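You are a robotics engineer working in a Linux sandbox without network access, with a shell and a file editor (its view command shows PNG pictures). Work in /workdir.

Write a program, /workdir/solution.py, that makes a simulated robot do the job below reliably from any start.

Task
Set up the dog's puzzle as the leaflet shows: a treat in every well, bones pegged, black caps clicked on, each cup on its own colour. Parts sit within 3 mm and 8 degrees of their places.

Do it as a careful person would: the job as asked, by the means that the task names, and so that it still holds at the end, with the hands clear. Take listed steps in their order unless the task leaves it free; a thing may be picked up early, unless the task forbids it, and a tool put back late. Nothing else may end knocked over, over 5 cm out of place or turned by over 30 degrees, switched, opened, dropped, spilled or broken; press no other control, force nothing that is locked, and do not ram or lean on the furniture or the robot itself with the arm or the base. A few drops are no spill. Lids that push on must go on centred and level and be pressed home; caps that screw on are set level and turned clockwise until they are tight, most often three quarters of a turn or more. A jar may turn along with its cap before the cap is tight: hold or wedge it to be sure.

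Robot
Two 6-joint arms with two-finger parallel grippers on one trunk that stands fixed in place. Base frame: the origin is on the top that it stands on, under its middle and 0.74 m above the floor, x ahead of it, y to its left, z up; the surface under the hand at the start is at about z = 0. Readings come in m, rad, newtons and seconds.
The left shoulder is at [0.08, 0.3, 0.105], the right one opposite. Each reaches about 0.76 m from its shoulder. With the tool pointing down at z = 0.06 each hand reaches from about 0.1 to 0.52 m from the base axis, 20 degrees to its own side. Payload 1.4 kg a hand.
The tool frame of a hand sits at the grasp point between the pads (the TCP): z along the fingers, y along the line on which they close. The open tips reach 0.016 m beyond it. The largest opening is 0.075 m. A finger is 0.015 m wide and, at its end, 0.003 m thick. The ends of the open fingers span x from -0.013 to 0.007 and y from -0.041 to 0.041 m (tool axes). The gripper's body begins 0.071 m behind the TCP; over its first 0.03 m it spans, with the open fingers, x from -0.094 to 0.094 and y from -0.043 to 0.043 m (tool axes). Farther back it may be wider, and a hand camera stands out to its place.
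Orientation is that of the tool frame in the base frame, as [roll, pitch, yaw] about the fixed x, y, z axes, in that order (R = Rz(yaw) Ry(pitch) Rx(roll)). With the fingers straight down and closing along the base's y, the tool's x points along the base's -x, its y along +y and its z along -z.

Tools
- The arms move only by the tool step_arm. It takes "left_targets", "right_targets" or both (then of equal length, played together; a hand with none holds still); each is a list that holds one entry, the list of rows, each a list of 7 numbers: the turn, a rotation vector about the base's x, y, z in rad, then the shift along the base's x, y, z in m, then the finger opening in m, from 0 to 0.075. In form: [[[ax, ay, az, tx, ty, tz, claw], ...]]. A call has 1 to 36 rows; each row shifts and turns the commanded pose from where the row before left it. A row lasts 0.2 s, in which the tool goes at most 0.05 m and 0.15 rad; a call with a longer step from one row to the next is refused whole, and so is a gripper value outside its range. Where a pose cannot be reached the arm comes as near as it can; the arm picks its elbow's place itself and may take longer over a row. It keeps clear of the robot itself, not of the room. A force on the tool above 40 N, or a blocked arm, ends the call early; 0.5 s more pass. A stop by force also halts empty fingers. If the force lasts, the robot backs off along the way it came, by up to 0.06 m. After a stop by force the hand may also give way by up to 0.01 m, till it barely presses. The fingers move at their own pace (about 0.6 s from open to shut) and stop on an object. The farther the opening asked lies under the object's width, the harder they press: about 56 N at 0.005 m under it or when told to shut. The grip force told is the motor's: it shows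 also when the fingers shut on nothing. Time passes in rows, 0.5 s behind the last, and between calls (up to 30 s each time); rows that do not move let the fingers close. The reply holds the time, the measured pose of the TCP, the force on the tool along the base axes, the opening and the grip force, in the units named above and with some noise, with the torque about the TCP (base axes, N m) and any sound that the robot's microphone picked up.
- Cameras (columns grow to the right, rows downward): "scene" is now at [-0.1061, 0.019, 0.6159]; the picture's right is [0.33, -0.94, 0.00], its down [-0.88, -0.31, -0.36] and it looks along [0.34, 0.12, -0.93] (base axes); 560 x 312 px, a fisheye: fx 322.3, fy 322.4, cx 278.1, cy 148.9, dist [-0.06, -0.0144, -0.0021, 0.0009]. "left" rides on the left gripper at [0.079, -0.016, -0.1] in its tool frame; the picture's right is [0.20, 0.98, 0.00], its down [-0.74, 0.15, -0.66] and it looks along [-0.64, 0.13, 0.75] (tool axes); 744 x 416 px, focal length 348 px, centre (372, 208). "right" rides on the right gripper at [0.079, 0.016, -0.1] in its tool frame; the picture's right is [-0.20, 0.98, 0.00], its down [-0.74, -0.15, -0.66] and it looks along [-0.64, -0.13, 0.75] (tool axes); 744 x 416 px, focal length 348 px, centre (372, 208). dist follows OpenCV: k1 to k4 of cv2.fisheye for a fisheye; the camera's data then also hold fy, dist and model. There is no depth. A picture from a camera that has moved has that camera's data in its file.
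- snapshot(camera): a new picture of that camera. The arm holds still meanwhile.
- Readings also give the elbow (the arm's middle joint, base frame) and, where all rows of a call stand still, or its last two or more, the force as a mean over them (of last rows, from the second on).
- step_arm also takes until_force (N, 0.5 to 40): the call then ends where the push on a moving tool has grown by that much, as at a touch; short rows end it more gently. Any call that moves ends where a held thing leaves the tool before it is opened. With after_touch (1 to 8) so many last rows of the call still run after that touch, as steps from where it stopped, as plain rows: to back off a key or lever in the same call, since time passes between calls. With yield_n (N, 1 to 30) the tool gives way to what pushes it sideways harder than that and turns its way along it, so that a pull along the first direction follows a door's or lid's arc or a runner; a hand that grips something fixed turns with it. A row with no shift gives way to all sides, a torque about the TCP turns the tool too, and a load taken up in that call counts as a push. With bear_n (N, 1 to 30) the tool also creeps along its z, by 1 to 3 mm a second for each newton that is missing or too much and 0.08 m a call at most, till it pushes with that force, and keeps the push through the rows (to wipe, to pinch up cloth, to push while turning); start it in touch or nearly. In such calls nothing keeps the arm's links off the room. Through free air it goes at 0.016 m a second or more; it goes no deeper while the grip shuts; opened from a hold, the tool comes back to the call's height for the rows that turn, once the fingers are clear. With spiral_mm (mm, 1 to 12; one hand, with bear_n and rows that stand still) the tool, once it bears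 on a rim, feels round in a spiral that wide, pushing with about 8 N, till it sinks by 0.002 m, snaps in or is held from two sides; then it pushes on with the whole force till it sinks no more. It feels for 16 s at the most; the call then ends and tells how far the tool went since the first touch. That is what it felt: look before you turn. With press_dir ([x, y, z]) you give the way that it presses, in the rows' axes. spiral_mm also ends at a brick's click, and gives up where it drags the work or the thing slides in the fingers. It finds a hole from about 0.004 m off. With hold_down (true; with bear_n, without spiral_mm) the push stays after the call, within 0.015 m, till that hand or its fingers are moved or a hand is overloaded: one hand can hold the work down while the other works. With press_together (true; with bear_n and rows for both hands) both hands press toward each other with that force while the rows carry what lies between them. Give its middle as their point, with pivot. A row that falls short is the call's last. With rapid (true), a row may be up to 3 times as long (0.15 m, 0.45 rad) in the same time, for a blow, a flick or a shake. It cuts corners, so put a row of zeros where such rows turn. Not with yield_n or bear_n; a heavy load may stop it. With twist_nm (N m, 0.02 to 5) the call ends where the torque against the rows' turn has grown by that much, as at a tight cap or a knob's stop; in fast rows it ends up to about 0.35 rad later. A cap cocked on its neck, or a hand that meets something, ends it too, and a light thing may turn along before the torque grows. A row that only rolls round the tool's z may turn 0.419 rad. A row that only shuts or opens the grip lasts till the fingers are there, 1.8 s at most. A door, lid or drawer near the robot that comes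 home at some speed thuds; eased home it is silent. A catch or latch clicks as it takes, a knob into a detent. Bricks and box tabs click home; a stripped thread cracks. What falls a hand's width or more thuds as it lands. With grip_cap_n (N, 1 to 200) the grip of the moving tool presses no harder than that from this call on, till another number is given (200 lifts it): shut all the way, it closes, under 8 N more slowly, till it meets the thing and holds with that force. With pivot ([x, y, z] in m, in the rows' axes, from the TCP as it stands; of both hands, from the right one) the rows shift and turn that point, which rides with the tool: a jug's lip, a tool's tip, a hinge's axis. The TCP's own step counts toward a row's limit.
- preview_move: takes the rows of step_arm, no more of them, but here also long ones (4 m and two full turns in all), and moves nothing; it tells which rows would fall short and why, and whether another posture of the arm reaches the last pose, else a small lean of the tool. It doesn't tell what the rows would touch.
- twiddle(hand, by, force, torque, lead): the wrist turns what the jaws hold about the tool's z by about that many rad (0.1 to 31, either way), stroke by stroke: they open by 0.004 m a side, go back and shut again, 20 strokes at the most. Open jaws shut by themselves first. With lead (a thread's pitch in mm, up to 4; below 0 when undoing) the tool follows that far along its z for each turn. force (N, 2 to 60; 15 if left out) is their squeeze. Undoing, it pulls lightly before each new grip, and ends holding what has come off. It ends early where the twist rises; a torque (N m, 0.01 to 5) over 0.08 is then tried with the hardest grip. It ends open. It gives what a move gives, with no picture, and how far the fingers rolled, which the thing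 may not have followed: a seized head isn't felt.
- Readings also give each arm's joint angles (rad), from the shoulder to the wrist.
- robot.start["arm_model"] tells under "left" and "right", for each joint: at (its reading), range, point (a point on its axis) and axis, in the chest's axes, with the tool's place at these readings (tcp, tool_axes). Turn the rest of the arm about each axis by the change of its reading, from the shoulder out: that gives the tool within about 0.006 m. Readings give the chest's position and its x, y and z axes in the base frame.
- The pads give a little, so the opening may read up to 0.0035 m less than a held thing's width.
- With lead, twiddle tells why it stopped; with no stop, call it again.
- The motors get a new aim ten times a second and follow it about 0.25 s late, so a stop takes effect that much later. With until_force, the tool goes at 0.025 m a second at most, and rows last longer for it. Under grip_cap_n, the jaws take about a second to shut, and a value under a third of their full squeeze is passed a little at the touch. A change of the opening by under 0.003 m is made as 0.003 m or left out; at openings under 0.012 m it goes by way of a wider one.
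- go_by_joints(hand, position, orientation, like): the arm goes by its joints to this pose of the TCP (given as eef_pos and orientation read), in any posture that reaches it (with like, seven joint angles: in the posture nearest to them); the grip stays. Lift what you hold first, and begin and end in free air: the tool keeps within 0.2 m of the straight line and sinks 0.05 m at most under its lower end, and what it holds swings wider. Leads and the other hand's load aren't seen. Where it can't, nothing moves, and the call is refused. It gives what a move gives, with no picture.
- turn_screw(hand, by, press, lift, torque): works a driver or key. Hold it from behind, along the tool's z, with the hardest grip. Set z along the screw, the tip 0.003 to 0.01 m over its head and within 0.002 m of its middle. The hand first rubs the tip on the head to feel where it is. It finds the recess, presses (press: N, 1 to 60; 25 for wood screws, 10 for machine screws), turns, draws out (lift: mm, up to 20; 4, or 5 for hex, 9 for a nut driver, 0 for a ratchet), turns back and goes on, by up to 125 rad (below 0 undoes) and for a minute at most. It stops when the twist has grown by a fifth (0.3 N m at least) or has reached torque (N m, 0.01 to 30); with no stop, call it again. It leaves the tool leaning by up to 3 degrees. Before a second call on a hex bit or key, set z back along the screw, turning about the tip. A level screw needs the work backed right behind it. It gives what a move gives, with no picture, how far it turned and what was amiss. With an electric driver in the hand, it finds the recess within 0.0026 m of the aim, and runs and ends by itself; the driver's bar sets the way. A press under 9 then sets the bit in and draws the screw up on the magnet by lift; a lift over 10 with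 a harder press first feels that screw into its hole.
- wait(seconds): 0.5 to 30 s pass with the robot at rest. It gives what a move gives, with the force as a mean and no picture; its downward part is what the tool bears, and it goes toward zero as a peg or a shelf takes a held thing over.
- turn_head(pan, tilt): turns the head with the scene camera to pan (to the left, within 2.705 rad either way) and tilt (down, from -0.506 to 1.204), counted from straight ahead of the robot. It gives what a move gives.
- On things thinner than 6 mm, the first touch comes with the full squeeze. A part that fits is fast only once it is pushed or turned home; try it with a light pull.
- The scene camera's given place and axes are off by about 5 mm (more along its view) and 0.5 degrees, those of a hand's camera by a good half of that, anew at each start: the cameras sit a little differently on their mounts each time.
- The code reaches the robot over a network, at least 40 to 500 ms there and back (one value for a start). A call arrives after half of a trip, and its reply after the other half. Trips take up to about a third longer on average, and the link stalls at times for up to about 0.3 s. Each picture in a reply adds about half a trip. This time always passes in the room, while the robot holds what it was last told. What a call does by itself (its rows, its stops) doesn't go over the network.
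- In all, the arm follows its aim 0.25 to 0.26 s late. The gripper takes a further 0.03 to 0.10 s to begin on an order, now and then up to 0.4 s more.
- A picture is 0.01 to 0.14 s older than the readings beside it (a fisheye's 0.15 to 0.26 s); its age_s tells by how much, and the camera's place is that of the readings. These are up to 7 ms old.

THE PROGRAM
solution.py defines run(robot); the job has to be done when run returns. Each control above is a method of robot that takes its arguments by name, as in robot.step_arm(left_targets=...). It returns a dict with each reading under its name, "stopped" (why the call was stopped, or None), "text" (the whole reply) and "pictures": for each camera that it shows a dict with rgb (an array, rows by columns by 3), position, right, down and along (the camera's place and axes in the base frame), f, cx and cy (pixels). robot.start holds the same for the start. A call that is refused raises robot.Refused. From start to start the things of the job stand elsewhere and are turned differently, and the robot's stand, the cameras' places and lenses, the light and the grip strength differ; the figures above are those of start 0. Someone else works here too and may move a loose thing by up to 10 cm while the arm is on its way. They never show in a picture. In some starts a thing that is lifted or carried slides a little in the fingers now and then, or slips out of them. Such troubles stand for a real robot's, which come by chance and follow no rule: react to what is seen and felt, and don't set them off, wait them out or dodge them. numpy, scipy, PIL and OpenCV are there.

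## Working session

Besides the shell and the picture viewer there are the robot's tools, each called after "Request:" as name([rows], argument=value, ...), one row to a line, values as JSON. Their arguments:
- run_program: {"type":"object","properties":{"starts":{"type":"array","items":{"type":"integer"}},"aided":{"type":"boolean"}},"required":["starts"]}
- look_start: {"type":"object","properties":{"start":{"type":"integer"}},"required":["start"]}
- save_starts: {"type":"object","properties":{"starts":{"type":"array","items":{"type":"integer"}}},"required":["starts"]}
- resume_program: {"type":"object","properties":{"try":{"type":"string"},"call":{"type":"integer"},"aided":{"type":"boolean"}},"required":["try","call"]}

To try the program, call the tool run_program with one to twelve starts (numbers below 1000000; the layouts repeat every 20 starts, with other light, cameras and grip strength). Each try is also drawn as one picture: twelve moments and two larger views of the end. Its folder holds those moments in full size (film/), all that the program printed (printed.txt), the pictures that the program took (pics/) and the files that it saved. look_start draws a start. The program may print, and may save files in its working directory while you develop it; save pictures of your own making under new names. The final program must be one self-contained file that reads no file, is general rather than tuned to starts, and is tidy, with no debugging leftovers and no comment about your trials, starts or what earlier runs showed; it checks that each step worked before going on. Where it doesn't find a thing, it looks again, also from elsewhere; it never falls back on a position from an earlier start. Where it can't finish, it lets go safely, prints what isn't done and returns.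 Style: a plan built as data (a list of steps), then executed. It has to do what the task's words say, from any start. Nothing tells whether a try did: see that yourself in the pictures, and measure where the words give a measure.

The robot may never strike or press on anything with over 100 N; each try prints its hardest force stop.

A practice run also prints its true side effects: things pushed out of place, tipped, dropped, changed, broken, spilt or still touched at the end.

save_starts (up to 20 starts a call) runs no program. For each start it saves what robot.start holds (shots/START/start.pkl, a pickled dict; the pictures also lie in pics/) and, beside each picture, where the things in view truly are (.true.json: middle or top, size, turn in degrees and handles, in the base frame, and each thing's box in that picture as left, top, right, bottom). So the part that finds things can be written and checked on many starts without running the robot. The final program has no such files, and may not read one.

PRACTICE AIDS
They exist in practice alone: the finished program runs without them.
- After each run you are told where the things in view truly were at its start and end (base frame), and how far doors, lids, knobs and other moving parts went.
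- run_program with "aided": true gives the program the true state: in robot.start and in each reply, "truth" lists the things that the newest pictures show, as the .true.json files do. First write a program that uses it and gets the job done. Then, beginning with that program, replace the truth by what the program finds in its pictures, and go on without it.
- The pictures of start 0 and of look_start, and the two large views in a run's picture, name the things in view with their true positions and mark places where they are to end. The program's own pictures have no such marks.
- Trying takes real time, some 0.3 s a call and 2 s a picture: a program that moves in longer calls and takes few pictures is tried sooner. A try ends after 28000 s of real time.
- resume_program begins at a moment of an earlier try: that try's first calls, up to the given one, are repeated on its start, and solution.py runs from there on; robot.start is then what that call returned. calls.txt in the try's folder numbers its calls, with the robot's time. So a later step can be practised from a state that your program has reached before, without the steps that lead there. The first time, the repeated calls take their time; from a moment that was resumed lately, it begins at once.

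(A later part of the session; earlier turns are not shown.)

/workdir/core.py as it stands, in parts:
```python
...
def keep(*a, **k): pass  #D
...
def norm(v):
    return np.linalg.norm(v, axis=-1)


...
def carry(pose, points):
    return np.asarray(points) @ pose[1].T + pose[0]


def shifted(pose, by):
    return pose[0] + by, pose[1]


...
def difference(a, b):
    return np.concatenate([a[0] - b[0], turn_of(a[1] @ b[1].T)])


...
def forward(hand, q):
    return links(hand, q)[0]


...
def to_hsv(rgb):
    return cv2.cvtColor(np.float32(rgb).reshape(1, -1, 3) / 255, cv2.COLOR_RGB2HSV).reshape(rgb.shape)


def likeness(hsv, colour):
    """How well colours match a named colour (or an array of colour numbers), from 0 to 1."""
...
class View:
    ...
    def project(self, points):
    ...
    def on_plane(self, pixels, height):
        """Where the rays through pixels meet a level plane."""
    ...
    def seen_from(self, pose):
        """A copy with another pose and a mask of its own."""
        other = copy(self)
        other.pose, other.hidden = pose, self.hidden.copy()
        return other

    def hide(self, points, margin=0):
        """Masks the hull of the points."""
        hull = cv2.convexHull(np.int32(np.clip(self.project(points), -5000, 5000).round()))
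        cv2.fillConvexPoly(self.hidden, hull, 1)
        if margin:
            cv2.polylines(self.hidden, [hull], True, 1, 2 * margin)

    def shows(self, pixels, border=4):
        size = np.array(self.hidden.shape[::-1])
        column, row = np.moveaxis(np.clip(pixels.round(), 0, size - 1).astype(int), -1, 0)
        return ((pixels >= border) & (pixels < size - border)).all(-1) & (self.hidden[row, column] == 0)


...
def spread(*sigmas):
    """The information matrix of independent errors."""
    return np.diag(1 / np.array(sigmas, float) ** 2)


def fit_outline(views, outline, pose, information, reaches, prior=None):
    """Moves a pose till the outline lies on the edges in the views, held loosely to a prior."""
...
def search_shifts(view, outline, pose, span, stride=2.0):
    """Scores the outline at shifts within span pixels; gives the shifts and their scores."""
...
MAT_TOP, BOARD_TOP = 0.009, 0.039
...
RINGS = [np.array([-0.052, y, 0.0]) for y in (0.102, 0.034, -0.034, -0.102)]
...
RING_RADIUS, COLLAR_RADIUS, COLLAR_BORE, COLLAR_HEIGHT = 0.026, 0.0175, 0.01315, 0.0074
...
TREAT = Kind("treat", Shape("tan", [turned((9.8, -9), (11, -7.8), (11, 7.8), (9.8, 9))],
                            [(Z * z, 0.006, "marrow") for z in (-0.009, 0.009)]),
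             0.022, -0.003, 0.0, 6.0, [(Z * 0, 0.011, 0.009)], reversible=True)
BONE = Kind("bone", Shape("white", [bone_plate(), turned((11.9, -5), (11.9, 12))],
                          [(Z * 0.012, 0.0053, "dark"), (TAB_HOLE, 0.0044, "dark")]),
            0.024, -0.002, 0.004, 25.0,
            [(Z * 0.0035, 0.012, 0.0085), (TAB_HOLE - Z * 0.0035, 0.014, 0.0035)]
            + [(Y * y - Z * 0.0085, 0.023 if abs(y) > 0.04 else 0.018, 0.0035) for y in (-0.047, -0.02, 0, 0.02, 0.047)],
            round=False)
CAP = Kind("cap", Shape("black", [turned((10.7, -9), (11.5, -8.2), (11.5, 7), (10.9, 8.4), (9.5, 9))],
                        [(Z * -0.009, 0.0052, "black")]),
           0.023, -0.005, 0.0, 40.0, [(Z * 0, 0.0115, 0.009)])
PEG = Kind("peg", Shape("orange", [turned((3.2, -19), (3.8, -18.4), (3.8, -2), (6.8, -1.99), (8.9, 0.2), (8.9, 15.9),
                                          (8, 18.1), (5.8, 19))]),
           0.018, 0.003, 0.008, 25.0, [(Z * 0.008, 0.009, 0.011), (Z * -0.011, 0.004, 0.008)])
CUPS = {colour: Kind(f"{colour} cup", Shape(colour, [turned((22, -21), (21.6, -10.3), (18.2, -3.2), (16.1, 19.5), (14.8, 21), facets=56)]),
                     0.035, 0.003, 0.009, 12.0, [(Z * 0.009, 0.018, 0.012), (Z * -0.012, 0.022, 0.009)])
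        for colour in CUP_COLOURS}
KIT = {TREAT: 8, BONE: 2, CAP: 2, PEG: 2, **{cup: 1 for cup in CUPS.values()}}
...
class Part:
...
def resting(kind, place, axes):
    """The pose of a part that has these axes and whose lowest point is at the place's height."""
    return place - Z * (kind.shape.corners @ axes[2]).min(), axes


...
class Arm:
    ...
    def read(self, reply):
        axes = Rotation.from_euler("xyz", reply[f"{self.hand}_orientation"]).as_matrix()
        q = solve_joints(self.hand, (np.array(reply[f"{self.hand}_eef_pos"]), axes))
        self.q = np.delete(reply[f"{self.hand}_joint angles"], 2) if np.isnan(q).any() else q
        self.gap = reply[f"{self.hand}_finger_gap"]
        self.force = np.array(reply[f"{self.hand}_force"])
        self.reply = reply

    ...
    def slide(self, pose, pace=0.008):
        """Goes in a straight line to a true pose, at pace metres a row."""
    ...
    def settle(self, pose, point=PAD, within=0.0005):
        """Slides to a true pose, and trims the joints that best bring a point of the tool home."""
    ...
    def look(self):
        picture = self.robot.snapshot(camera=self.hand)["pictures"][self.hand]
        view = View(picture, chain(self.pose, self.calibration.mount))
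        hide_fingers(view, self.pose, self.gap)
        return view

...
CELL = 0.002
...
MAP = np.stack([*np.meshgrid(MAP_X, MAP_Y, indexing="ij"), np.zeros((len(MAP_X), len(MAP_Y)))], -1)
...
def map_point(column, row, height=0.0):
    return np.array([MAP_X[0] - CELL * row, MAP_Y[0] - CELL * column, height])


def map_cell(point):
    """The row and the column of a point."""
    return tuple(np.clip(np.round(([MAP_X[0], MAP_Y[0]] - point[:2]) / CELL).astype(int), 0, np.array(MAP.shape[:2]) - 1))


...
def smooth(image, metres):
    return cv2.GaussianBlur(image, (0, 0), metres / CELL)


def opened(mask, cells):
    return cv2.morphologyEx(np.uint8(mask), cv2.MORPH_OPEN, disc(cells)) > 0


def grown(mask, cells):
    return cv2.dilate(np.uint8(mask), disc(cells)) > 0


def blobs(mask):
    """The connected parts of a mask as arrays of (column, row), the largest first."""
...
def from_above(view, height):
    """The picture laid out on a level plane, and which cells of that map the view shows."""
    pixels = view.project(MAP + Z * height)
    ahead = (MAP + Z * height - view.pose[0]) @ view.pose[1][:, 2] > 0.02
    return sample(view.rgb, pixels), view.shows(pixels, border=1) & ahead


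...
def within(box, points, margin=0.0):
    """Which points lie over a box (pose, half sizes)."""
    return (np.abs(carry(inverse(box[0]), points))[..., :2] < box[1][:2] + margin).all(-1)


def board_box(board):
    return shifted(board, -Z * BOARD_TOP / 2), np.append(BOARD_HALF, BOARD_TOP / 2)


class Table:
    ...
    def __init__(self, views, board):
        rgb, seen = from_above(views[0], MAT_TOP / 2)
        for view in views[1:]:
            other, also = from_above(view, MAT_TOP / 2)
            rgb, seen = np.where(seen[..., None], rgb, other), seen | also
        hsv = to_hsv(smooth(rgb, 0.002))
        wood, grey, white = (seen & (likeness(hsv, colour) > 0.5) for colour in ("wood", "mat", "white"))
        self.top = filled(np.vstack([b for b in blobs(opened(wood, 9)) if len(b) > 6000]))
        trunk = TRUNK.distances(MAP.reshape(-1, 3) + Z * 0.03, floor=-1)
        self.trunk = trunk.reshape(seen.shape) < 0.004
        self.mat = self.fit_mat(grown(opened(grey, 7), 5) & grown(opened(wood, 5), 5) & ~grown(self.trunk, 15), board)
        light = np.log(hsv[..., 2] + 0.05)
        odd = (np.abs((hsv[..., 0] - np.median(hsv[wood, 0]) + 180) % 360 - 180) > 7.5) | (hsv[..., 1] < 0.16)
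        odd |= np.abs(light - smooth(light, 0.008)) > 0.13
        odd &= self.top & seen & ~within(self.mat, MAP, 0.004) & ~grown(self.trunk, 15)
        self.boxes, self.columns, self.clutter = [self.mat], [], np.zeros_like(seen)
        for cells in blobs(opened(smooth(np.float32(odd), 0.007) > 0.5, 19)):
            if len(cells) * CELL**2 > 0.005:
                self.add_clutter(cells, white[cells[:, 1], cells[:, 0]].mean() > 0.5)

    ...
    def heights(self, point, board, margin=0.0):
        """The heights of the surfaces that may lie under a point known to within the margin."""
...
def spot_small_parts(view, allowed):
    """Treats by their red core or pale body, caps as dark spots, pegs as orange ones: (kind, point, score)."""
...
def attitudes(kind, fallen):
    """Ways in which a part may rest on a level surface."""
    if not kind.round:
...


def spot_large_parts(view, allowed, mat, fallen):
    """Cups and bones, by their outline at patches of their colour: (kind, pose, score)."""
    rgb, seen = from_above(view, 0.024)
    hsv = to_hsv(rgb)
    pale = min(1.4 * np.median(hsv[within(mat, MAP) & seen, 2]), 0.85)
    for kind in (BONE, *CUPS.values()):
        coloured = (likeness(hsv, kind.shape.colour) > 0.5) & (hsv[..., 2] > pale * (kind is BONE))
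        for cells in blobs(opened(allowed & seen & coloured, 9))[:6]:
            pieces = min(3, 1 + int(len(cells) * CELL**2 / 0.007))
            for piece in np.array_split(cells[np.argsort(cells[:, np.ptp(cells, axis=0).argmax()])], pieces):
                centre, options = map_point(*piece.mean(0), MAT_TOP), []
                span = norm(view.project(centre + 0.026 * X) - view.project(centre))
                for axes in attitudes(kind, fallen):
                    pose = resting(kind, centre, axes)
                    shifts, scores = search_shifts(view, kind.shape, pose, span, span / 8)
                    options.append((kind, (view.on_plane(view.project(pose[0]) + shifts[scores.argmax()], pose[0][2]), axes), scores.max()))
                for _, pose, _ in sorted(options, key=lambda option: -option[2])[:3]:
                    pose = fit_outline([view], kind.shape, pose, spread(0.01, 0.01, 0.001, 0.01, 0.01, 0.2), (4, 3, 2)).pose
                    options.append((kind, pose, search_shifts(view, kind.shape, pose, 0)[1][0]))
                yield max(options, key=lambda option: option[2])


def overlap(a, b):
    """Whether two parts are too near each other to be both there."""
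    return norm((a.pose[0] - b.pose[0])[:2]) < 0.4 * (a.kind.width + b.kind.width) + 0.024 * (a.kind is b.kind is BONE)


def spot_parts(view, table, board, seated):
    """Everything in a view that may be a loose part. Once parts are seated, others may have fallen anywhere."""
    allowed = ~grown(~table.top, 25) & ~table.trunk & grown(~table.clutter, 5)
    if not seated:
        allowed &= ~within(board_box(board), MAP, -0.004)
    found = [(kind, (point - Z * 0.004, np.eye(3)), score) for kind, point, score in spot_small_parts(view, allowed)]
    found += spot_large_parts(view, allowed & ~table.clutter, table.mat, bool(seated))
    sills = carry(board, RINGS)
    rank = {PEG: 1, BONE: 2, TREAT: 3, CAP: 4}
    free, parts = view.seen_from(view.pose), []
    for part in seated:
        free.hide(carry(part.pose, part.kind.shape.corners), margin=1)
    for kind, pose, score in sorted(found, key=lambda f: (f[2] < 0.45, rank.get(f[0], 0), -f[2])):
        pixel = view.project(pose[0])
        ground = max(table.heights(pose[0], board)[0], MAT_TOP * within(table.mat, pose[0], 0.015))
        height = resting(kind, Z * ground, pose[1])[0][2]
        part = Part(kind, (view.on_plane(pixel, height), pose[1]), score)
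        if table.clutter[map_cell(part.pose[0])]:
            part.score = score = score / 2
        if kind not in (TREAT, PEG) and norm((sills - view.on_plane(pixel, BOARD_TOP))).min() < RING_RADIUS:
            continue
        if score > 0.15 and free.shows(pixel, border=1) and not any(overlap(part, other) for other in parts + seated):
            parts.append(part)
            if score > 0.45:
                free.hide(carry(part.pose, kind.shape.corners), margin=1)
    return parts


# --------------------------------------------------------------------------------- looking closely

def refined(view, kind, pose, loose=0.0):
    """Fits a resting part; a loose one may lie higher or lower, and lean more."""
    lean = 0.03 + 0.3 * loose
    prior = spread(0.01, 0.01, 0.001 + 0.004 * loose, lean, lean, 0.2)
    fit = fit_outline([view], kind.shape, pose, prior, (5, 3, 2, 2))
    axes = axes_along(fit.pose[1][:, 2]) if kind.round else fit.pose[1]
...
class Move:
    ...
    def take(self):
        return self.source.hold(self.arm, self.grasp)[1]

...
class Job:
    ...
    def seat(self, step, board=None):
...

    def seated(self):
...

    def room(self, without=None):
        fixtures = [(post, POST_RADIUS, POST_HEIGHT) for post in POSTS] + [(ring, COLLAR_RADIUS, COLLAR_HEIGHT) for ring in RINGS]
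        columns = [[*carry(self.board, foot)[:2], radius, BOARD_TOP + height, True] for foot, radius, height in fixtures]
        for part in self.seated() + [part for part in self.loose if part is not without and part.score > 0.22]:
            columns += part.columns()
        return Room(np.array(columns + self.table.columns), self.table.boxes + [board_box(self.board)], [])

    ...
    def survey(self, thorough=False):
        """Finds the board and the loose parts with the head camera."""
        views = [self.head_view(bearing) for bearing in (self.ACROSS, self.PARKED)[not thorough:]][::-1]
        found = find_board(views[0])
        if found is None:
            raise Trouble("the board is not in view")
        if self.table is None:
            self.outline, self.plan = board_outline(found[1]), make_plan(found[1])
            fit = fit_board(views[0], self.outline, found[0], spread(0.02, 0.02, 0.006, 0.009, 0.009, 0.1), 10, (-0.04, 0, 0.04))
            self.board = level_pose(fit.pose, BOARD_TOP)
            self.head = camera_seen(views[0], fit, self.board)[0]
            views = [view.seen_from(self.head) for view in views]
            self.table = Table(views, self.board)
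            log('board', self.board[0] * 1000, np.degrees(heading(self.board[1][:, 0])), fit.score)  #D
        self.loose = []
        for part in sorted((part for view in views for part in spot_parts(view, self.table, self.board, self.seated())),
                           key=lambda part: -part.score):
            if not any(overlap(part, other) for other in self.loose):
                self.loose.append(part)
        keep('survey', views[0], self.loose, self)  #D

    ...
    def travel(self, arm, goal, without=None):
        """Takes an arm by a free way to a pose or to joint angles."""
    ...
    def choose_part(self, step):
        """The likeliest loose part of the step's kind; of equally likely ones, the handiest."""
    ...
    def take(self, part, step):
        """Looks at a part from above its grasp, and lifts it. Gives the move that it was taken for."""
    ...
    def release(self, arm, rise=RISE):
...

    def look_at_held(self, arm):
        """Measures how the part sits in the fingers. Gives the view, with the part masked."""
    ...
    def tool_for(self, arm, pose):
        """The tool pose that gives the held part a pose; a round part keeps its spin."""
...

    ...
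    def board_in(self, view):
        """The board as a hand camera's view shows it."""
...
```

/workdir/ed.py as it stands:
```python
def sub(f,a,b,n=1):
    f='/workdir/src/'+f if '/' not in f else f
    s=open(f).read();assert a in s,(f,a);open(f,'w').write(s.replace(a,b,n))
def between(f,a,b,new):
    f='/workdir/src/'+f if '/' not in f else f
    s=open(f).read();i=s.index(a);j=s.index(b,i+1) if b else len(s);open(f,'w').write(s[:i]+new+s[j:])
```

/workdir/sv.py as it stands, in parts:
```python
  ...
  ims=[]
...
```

View /workdir/v/b.png

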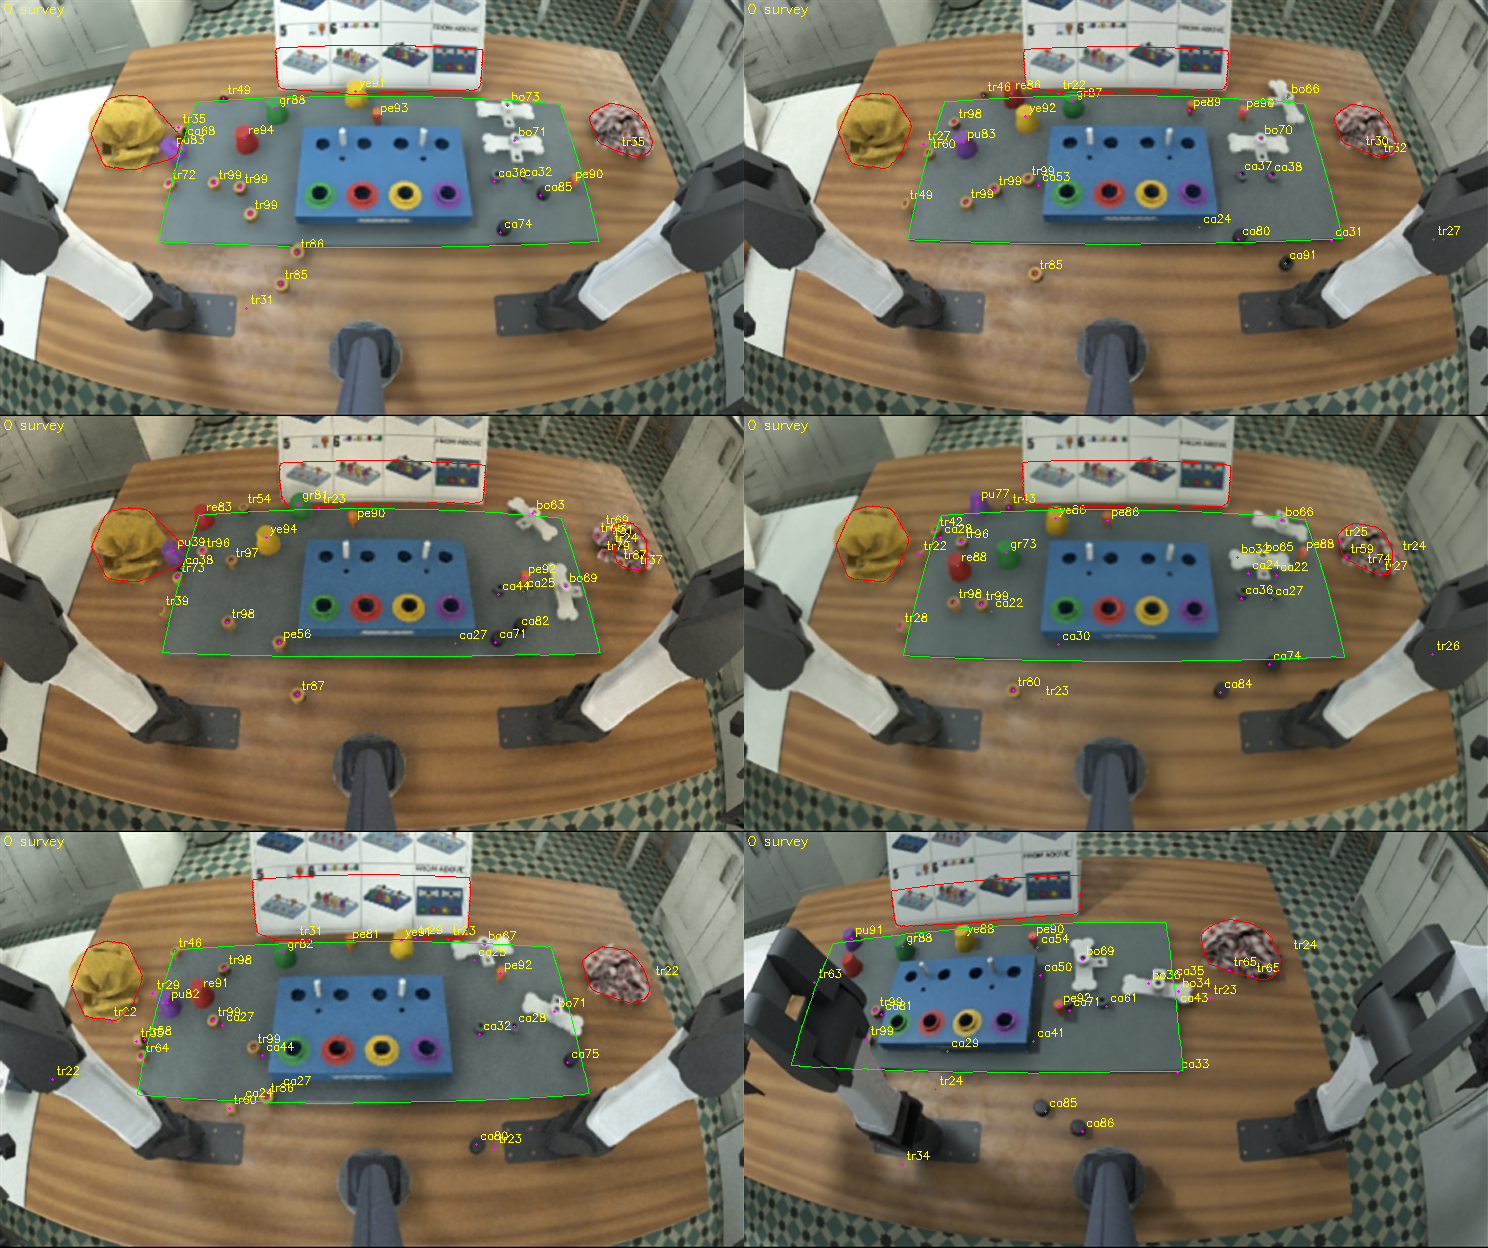

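```bash
cd /workdir && python3 - <<'E'
from ed import *
between('d_survey.py','''        light = np.log(hsv''','''        self.boxes, self.columns, self.clutter''','''        logs = np.log(smooth(rgb, 0.002) + 12)
        grain = np.abs(logs - smooth(logs, 0.008))
        tint = np.abs((logs - smooth(logs, 0.008)) @ [1, -1, 0])
        odd = (np.abs((hsv[..., 0] - np.median(hsv[wood, 0]) + 180) % 360 - 180) > 7.5) | (hsv[..., 1] < 0.16)
        odd |= (grain[..., 1] > 0.13) | (smooth(tint, 0.003) > 0.035)
        odd &= self.top & seen & ~within(self.mat, MAP, 0.004) & ~grown(self.trunk, 15)
        free = views[0].seen_from(views[0].pose)
        for kind, pose, score in spot_large_parts(free, self.top, self.mat, CUPS.values(), False):
            if score > 0.6:
                free.hide(carry(pose, kind.shape.corners), margin=2)
        odd &= from_above(free, MAT_TOP / 2)[1] | ~from_above(views[0], MAT_TOP / 2)[1]
''')
between('d_survey.py','def spot_large_parts','def overlap','''def seeds(cells, area):
    """The middle of a patch and, if it is larger than one part, points spread over it."""
    found = [cells.mean(0)]
    for _ in range(min(int(1.5 * len(cells) * CELL**2 / area), 8) if len(cells) * CELL**2 > area else 0):
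        far = cells[norm(cells[:, None] - np.array(found)).min(1).argmax()]
        found.append(cells[norm(cells - far) * CELL < 0.8 * np.sqrt(area)].mean(0))
    return [map_point(*seed, MAT_TOP) for seed in found]


def spot_large_parts(view, allowed, mat, kinds, fallen):
    """Cups and bones, by their outline at patches of their colour: (kind, pose, score)."""
    rgb, seen = from_above(view, 0.024)
    hsv = to_hsv(rgb)
    pale = min(1.4 * np.median(hsv[within(mat, MAP) & seen, 2]), 0.85)
    for kind in kinds:
        coloured = (likeness(hsv, kind.shape.colour) > 0.5) & (hsv[..., 2] > pale * (kind is BONE))
        for cells in blobs(opened(allowed & seen & coloured, 9))[:5]:
            for centre in seeds(cells, 0.007 if kind is BONE else 0.0035):
                span, options = norm(view.project(centre + 0.026 * X) - view.project(centre)), []
                for axes in attitudes(kind, fallen):
                    pose = resting(kind, centre, axes)
                    shifts, scores = search_shifts(view, kind.shape, pose, span, span / 8)
                    position = view.on_plane(view.project(pose[0]) + shifts[scores.argmax()], pose[0][2])
                    options.append((kind, (position, axes), scores.max()))
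                for _, pose, _ in sorted(options, key=lambda option: -option[2])[:3]:
                    pose = fit_outline([view], kind.shape, pose, spread(0.01, 0.01, 0.001, 0.01, 0.01, 0.2), (4, 3, 2)).pose
                    options.append((kind, pose, search_shifts(view, kind.shape, pose, 0)[1][0]))
                yield max(options, key=lambda option: option[2])


''')
between('d_survey.py','def spot_parts','# -----','''def spot_parts(view, table, board, seated):
    """Everything in a view that may be a loose part. Once parts are seated, others may have fallen anywhere."""
    allowed = ~grown(~table.top, 25) & ~table.trunk & grown(~table.clutter, 5)
    if not seated:
        allowed &= ~within(board_box(board), MAP, -0.004)
    found = [(kind, (point - Z * 0.004, np.eye(3)), score) for kind, point, score in spot_small_parts(view, allowed)]
    found += spot_large_parts(view, allowed & ~table.clutter, table.mat, [BONE, *CUPS.values()], bool(seated))
    fringe, parts = grown(table.clutter, 9), []
    for kind, pose, score in sorted(found, key=lambda spot: -spot[2]):
        pixel = view.project(pose[0])
        ground = max(table.heights(pose[0], board)[0], MAT_TOP * within(table.mat, pose[0], 0.015))
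        part = Part(kind, (view.on_plane(pixel, resting(kind, Z * ground, pose[1])[0][2]), pose[1]), score)
        if fringe[map_cell(view.on_plane(pixel, MAT_TOP / 2))] and kind not in CUPS.values():
            part.score *= 0.4
        is_ring = kind not in (TREAT, PEG) and norm(carry(board, RINGS) - view.on_plane(pixel, BOARD_TOP)).min() < RING_RADIUS
        if not is_ring and not any(overlap(part, other) for other in parts if other.kind is kind):
            parts.append(part)
    free = view.seen_from(view.pose)
    for part in seated:
        free.hide(carry(part.pose, part.kind.shape.corners), margin=1)
    parts = [part for part in parts if free.shows(view.project(part.pose[0]), border=1)]
    for kind in (*CUPS.values(), PEG, BONE, TREAT, CAP):
        missing = KIT[kind] - sum(part.kind is kind for part in seated)
        for part in sorted((part for part in parts if part.kind is kind), key=lambda part: -part.score):
            if not free.shows(view.project(part.pose[0]), border=1):
                part.score *= 0.3
            elif missing <= 0:
                part.score = 0.4 + (part.score - 0.4) * (0.1 if part.score > 0.4 else 1)
            elif part.score > 0.45:
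                missing -= 1
                free.hide(carry(part.pose, kind.shape.corners), margin=1)
    return [part for part in parts if part.score > 0.15]


''')
sub('g_job.py','''            if not any(overlap(part, other) for other in self.loose):''','''            if not any(overlap(part, other) for other in self.loose if other.kind is part.kind):''')
sub('g_job.py','''        for part in self.seated() + [part for part in self.loose if part is not without and part.score > 0.22]:
''','''        others = [part for part in self.loose if part.score > 0.3 and not (without and overlap(part, without))]
        for part in self.seated() + others:
''')
E
./build.sh; python3 sv.py 013_start0 010_start1 010_start7 008_start5 007_start14 006_start6
cat > solution.py <<'E'
import sys;sys.path.insert(0,'/workdir')
import dev,core
from core import *
def only(plan):
    del plan[:8]
    return plan
def main(job):
    log=core.log;rob=job.robot
    rob.turn_head(pan=0.0, tilt=1.05);job.survey(True)
    for step in job.plan[:2]:
        part=job.choose_part(step);move=job.take(part,step);arm=move.arm
        job.travel(arm, shifted(move.leave, Z * move.goal.rise))
        view = job.look_at_held(arm);seat=job.seat(step, job.board_in(view))
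        tool = job.tool_for(arm, seat)
        arm.settle(shifted(tool, Z * (step.entry + 0.003)), carry(arm.held.pose, -Z * step.kind.half))
        job.look_at_held(arm)
        def show(t):
            d=difference(arm.pose,tool);log(t,d[:3]*1000,np.degrees(d[3:]),'F',arm.force,'aim-q',(arm.aim-arm.q)*1000)
        show('start')
        if step is job.plan[0]:
            for h in np.arange(step.entry-.002,-.004,-.005):
                arm.slide(shifted(tool,Z*h));show('%d'%(h*1000))
            job.look_at_held(arm)
            job.release(arm)
        else:
            for i in range(3):
                r=rob.step_arm(**{arm.hand+'_targets':[[[0.]*7]*12]},bear_n=4,press_dir=[0,0,-1]);arm.read(r);show('bear');log(r['text'][:400])
            job.look_at_held(arm)
            for rows in ([[0.]*6+[.036]]*3,[[0,0,0,0,0,.008,.036]]*5):
                r=rob.step_arm(**{arm.hand+'_targets':[rows]});arm.read(r);show('out')
            p=forward(arm.hand,arm.q)
            r=rob.go_by_joints(hand=arm.hand,position=list(map(float,p[0])),orientation=list(map(float,Rotation.from_matrix(p[1]).as_euler('xyz'))));arm.aim=arm.q;arm.read(r);show('gbj');log(r['text'][:400])
        core.keep('after',arm.look(),[Part(BONE,seat)],job);step.done=True
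def run(robot): dev.run(robot,only=only,main=main)
E
```

```text
013_start0 2 99 99 99 86 85 72 49 41 35 31? | 73 71 18? | 85? 74? 42? 36? | 93 90 | 79 | 91 36? | 94 | 88
010_start1 2 99 99 99 98 85 60 49 46 27? 27? | 70 66 | 91? 80? 41? 38? | 90 89 | 83 | 92 34? | 86 | 87
010_start7 2 99 98 97 96 87 73 54 39 34? 31? | 69 63 | 82? 71? 40? 38? | 92 90 41? 40? | 78 | 94 | 83 | 82
008_start5 2 99 98 96 80 78? 43 42 29? 28 26? | 66 65 32? | 84 74? 38? 36? | 88 86 | 77 | 86 30? | 88 | 73
007_start14 2 99 99 98 86 64 60 58 46 35 29? | 71 67 | 80 75 40? 32? | 92 32 15? | 82 | 92 39? | 91 | 82
006_start6 2 99 99 63 34? 28? 28? 26? 26? 24? 24? | 69 36 34? | 86 85 81? 43? | 92 90 28? | 91 | 88 |  | 88
```

Request:
run_program(starts=[0], aided=true)

```text
start 0: the program ran to its end; ended at 194 s after 72 calls; force stops 0; side effects: none; picture: runs/014_start0/film.png
truly, at the start (base frame, m): marrow treat middle [0.111, 0.127, 0.009], turned 135.0 degrees; marrow treat middle [0.168, 0.105, 0.013], turned -76.0 degrees; marrow treat middle [0.228, 0.188, 0.018], turned -128.0 degrees; marrow treat middle [0.28, 0.215, 0.018], turned 166.0 degrees; marrow treat middle [0.515, 0.297, 0.011], turned 96.0 degrees; marrow treat middle [0.289, 0.358, 0.018], turned -173.0 degrees; marrow treat middle [0.422, 0.375, 0.011], turned 178.0 degrees; marrow treat middle [0.29, 0.266, 0.018], turned -47.0 degrees; green puzzle cup middle [0.45, 0.17, 0.03], turned -90.0 degrees; red puzzle cup middle [0.381, 0.22, 0.03], turned 21.0 degrees; yellow puzzle cup middle [0.488, 0.018, 0.03], turned 1.0 degrees; purple puzzle cup middle [0.365, 0.371, 0.027], turned 114.0 degrees; bone paddle middle [0.455, -0.28, 0.021], turned -90.0 degrees; lock peg middle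 [0.426, -0.021, 0.028], turned 149.0 degrees; bone paddle middle [0.37, -0.28, 0.021], turned -90.0 degrees; lock peg middle [0.286, -0.375, 0.028], turned -60.0 degrees
truly, at the end (base frame, m): marrow treat middle [0.111, 0.127, 0.009], turned 135.0 degrees; marrow treat middle [0.168, 0.105, 0.013], turned -76.0 degrees; marrow treat middle [0.228, 0.188, 0.018], turned -128.0 degrees; marrow treat middle [0.28, 0.215, 0.018], turned 166.0 degrees; marrow treat middle [0.515, 0.297, 0.011], turned 96.0 degrees; marrow treat middle [0.289, 0.358, 0.018], turned -173.0 degrees; marrow treat middle [0.422, 0.375, 0.011], turned 178.0 degrees; marrow treat middle [0.29, 0.266, 0.018], turned -47.0 degrees; green puzzle cup middle [0.45, 0.17, 0.03], turned -90.0 degrees; red puzzle cup middle [0.381, 0.22, 0.03], turned 21.0 degrees; yellow puzzle cup middle [0.488, 0.018, 0.03], turned 1.0 degrees; purple puzzle cup middle [0.365, 0.371, 0.027], turned 114.0 degrees; bone paddle middle [0.348, -0.098, 0.051], turned -90.0 degrees; lock peg middle [0.426, -0.021, 0.028], turned 149.0 degrees; bone paddle middle [0.348, 0.039, 0.051], turned -98.0 degrees; black post cap middle [0.204, -0.229, 0.018], turned 89.0 degrees
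calls 72 cpu 10
```

```bash
cd /workdir; grep -v "calib\|options" runs/014_start0/log.txt | cut -c1-200
```

```text
[9] board [302.7 -22.5  39. ] 0.12655210508997017 0.8408951253180648
[9]   direct 0.16
[26]     truth-found [ 5.5 -7.2 -0.2] tilt 0 yaw -0.4
[26]   seen bone 0.63 [ 374.5 -272.8   21.3] tilt 0 moved [-4.2  0.3 -0.2]
[26]   direct -0.23
[26]   take right grasp 98 cost -0.23 q [ 0.   0.1  2.   0.9  1.4 -0.5]
[28]    settle [-0.2 -0.4  0.4] [ 0.1  0.  -0. ]
[29]   grip gap 23.0 in hand [ 0.  -0.3 15.9] 21.6
[32]     truth-found [ 3.2 -6.8 -1.7] tilt 1 yaw 0.6
[32]   held 0.52 [ 0.9  0.5 -0.7] [0.4 0.4 0.6]
[32]   board 0.84 68 [ 1.1 -0.6  0.4] [ 0.2  0.1 -0.1]
[33]    settle [-0.4  0.4  1.3] [-0.  -0.4  0.2]
[34]    settle [-0.5  0.1  1.2] [-0.3 -0.5  0.3]
[35]    settle [-0.7  0.4  1. ] [-0.3 -0.6 -0.4]
[36]    settle [-0.4  0.2  0.9] [-0.3 -0.6 -0.3]
[37]     truth-found [ 4.6 -6.5 -0.6] tilt 1 yaw -0.5
[37]   held 0.53 [ 0.  -0.1  0.2] [-0.3 -0.1 -0. ]
[37] start [ 0.7 -0.3 38.1] [0.3 0.6 0.3] F [1.5 2.  0.1] aim-q [-0.9 -9.7  0.4 -4.   3.3  7.3]
[38] 33 [ 1.4 -1.2 36.4] [-0.1 -0.2 -0. ] F [ 0.  -0.7  0.1] aim-q [  1.9  -7.4   8.9 -11.6  -1.2   6.9]
[39] 28 [ 1.4 -0.9 36.1] [-0.1 -0.4 -0.1] F [1.  1.2 4.6] aim-q [  1.2  -5.7  28.1 -29.4  -5.1   6.8]
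[40] 23 [ 2.4  0.6 27.1] [ 0.7 -0.5 -0.3] F [-0.7 -0.8  1.5] aim-q [ 2.7 -0.9  5.1 -0.4 -1.   2.8]
[41] 18 [ 1.9  0.7 26.5] [ 0.5 -0.8  0.2] F [1.7 2.4 4.9] aim-q [  1.2   3.3  18.8 -12.5  -3.    9.5]
[42] 13 [ 2.1  0.8 25. ] [ 0.7 -1.   0.2] F [-0.4 -1.1  5.8] aim-q [  0.9  11.5  24.5 -19.1  -3.4  11.1]
[43] 8 [ 1.9  0.8 24.6] [ 1.1 -1.2  0.1] F [-1.4 -3.4  8.3] aim-q [  0.5  22.5  27.6 -25.   -3.7  11.4]
[44] 3 [ 2.2  0.5 24.4] [ 1.4 -1.5  0. ] F [-0.1 -0.1 11.3] aim-q [  1.5  32.2  31.9 -31.5  -4.2  11.3]
[45] -1 [ 1.9  0.7 24. ] [ 1.7 -1.7 -0.1] F [-2.6 -2.7 10.5] aim-q [  1.4  41.8  34.7 -36.5  -5.4  10.6]
[46]     truth-found [ 0.9 -5.1  1.8] tilt 13 yaw -2.5
[46]   held 0.28 [ 0.4 -1.6  0.8] [ 0.2 11.2  3.6]
[49]     truth-found [ 2.3 -5.9 -0.6] tilt 0 yaw -8.0
[49]   direct 0.15
[51]     truth-found [ 5.2 -8.6 -0.5] tilt 0 yaw -0.5
[51]   seen bone 0.57 [ 459.8 -271.4   21.6] tilt 0 moved [-10.3   1.5   0.6]
[51]   direct 0.26
[51]   take right grasp 73 cost 0.26 q [ 0.   0.4  1.6  0.8  1.5 -0.2]
[53]    settle [ 0.1 -1.7  1.8] [-0.1 -0.  -0.2]
[54]    settle [-0.  -1.6  1.8] [ 0.2  0.  -0.3]
[55]    settle [-0.2 -1.3  1.6] [ 0.2  0.  -0.3]
[56]    settle [-0.4 -0.6  1.1] [0.6 0.1 0.5]
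[57]   grip gap 23.0 in hand [-1.  -0.4 14.5] 21.0
[60]     truth-found [ 3.7 -5.4 -0.2] tilt 1 yaw 0.5
[60]   held 0.54 [ 0.4  0.4 -0.1] [-0.1  0.2 -0.1]
[60]   board 0.88 54 [ 0.  -1.7 -0.7] [-0.   0.1 -0.2]
[61]    settle [-0.4 -0.8  0.9] [ 0.1 -0.1  0.1]
[62]    settle [ 0.7 -0.8  1.6] [ 0.2 -0.2 -0.2]
[63]    settle [ 0.3 -0.2  0.3] [ 0.1  0.  -0.1]
[64]     truth-found [ 4.6 -5.9  0.1] tilt 0 yaw -0.2
[64]   held 0.53 [-0.  -0.1  0.1] [-0.   0.1 -0.1]
[64] start [-0.3  0.2 38.7] [-0.1 -0.   0.1] F [ 1.3  0.5 -0.2] aim-q [-1.1 -6.2 -4.8  2.6  0.7  0.1]
[65] bear [-0.7  0.6 11.5] [ 0.1 -0.3  0.2] F [-0.5 -0.1  0.9] aim-q [  -2.3   -8.6 -109.9  115.5    1.    -0.8]
[65] time: 181.8
left_eef_pos: [-0.1531, 0.5125, 0.2172]
left_orientation: [3.133, 0.354, -0.784]
left_force: [0.7, 0.9, -0.2]
left_mean force: [-0.11, 0.26, 0.13]
left_torque: [-0.04, -0.01, 0.05]
left_finger_gap: 0.075
left_finger_force: 0.1
left_joint angles: [-2.353, 0.01, 0.0, 1.442, 1.335, 1.581, 0.005]
left_elbow: [0.0441, 0.316, 0.369]
right_eef_pos: [0.356, -0.1005, 0.0769]
right_orientation: 
[66] bear [-0.4  0.2  0.5] [ 0.3 -0.6  0.2] F [-0.4  0.8  6. ] aim-q [  -0.9   -9.  -153.4  165.8    1.4    0.9]
[66] time: 185.0
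left_eef_pos: [-0.1531, 0.5125, 0.2171]
left_orientation: [3.133, 0.354, -0.784]
left_force: [-0.8, 0.0, 0.2]
left_mean force: [-0.16, 0.06, 0.33]
left_torque: [-0.01, 0.0, 0.03]
left_finger_gap: 0.075
left_finger_force: 0.1
left_joint angles: [-2.353, 0.01, 0.0, 1.442, 1.335, 1.581, 0.005]
left_elbow: [0.0441, 0.316, 0.369]
right_eef_pos: [0.3563, -0.1009, 0.0659]
right_orientation: [
[67] bear [-0.3  0.2  0.6] [ 0.3 -0.6  0.2] F [-0.3  0.8  5.5] aim-q [  -0.7   -9.2 -152.7  165.3    1.4    1.1]
[67] time: 188.2
left_eef_pos: [-0.1531, 0.5125, 0.2171]
left_orientation: [3.133, 0.354, -0.784]
left_force: [-0.2, -0.3, -0.1]
left_mean force: [-0.18, 0.18, 0.2]
left_torque: [-0.02, 0.03, 0.05]
left_finger_gap: 0.075
left_finger_force: 0.1
left_joint angles: [-2.353, 0.01, 0.0, 1.442, 1.335, 1.581, 0.005]
left_elbow: [0.0441, 0.316, 0.369]
right_eef_pos: [0.3564, -0.1009, 0.066]
right_orientation: 
[68]     truth-found [ 3.6 -5.9 -0.1] tilt 0 yaw -0.3
[68]   held 0.55 [ 0.1  0.  -0.2] [ 0.1  0.8 -0.1]
[69] out [ 1.   1.4 -1.7] [ 0.6 -1.   0.2] F [-1.  -0.6  1.9] aim-q [  -1.3   -9.5 -161.5  182.9    2.     1. ]
[70] out [ 1.1  1.1 25. ] [ 0.1 -0.4  0.2] F [-1.9  0.  -1.3] aim-q [ -1.1  -8.1 -56.7  63.8   0.6   0.4]
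[71] gbj [-0.5  0.3 25. ] [-0.1 -0.   0.1] F [-0.7 -0.8 -0.9] aim-q [-0.5 -0.   0.3 -7.7 -0.1 -1.8]
[71] time: 193.2
left_eef_pos: [-0.1531, 0.5125, 0.2171]
left_orientation: [3.133, 0.354, -0.784]
left_force: [0.5, 0.9, -0.7]
left_torque: [-0.03, 0.0, 0.02]
left_finger_gap: 0.075
left_finger_force: 0.2
left_joint angles: [-2.353, 0.01, 0.0, 1.442, 1.335, 1.581, 0.005]
left_elbow: [0.0441, 0.316, 0.369]
right_eef_pos: [0.3561, -0.1008, 0.0905]
right_orientation: [-3.122, 0.162, -2.849]
right_force: [
[72]     truth-found [ 3.4 -5.8  0.7] tilt 0 yaw 0.1
[72] end cpu 10
```

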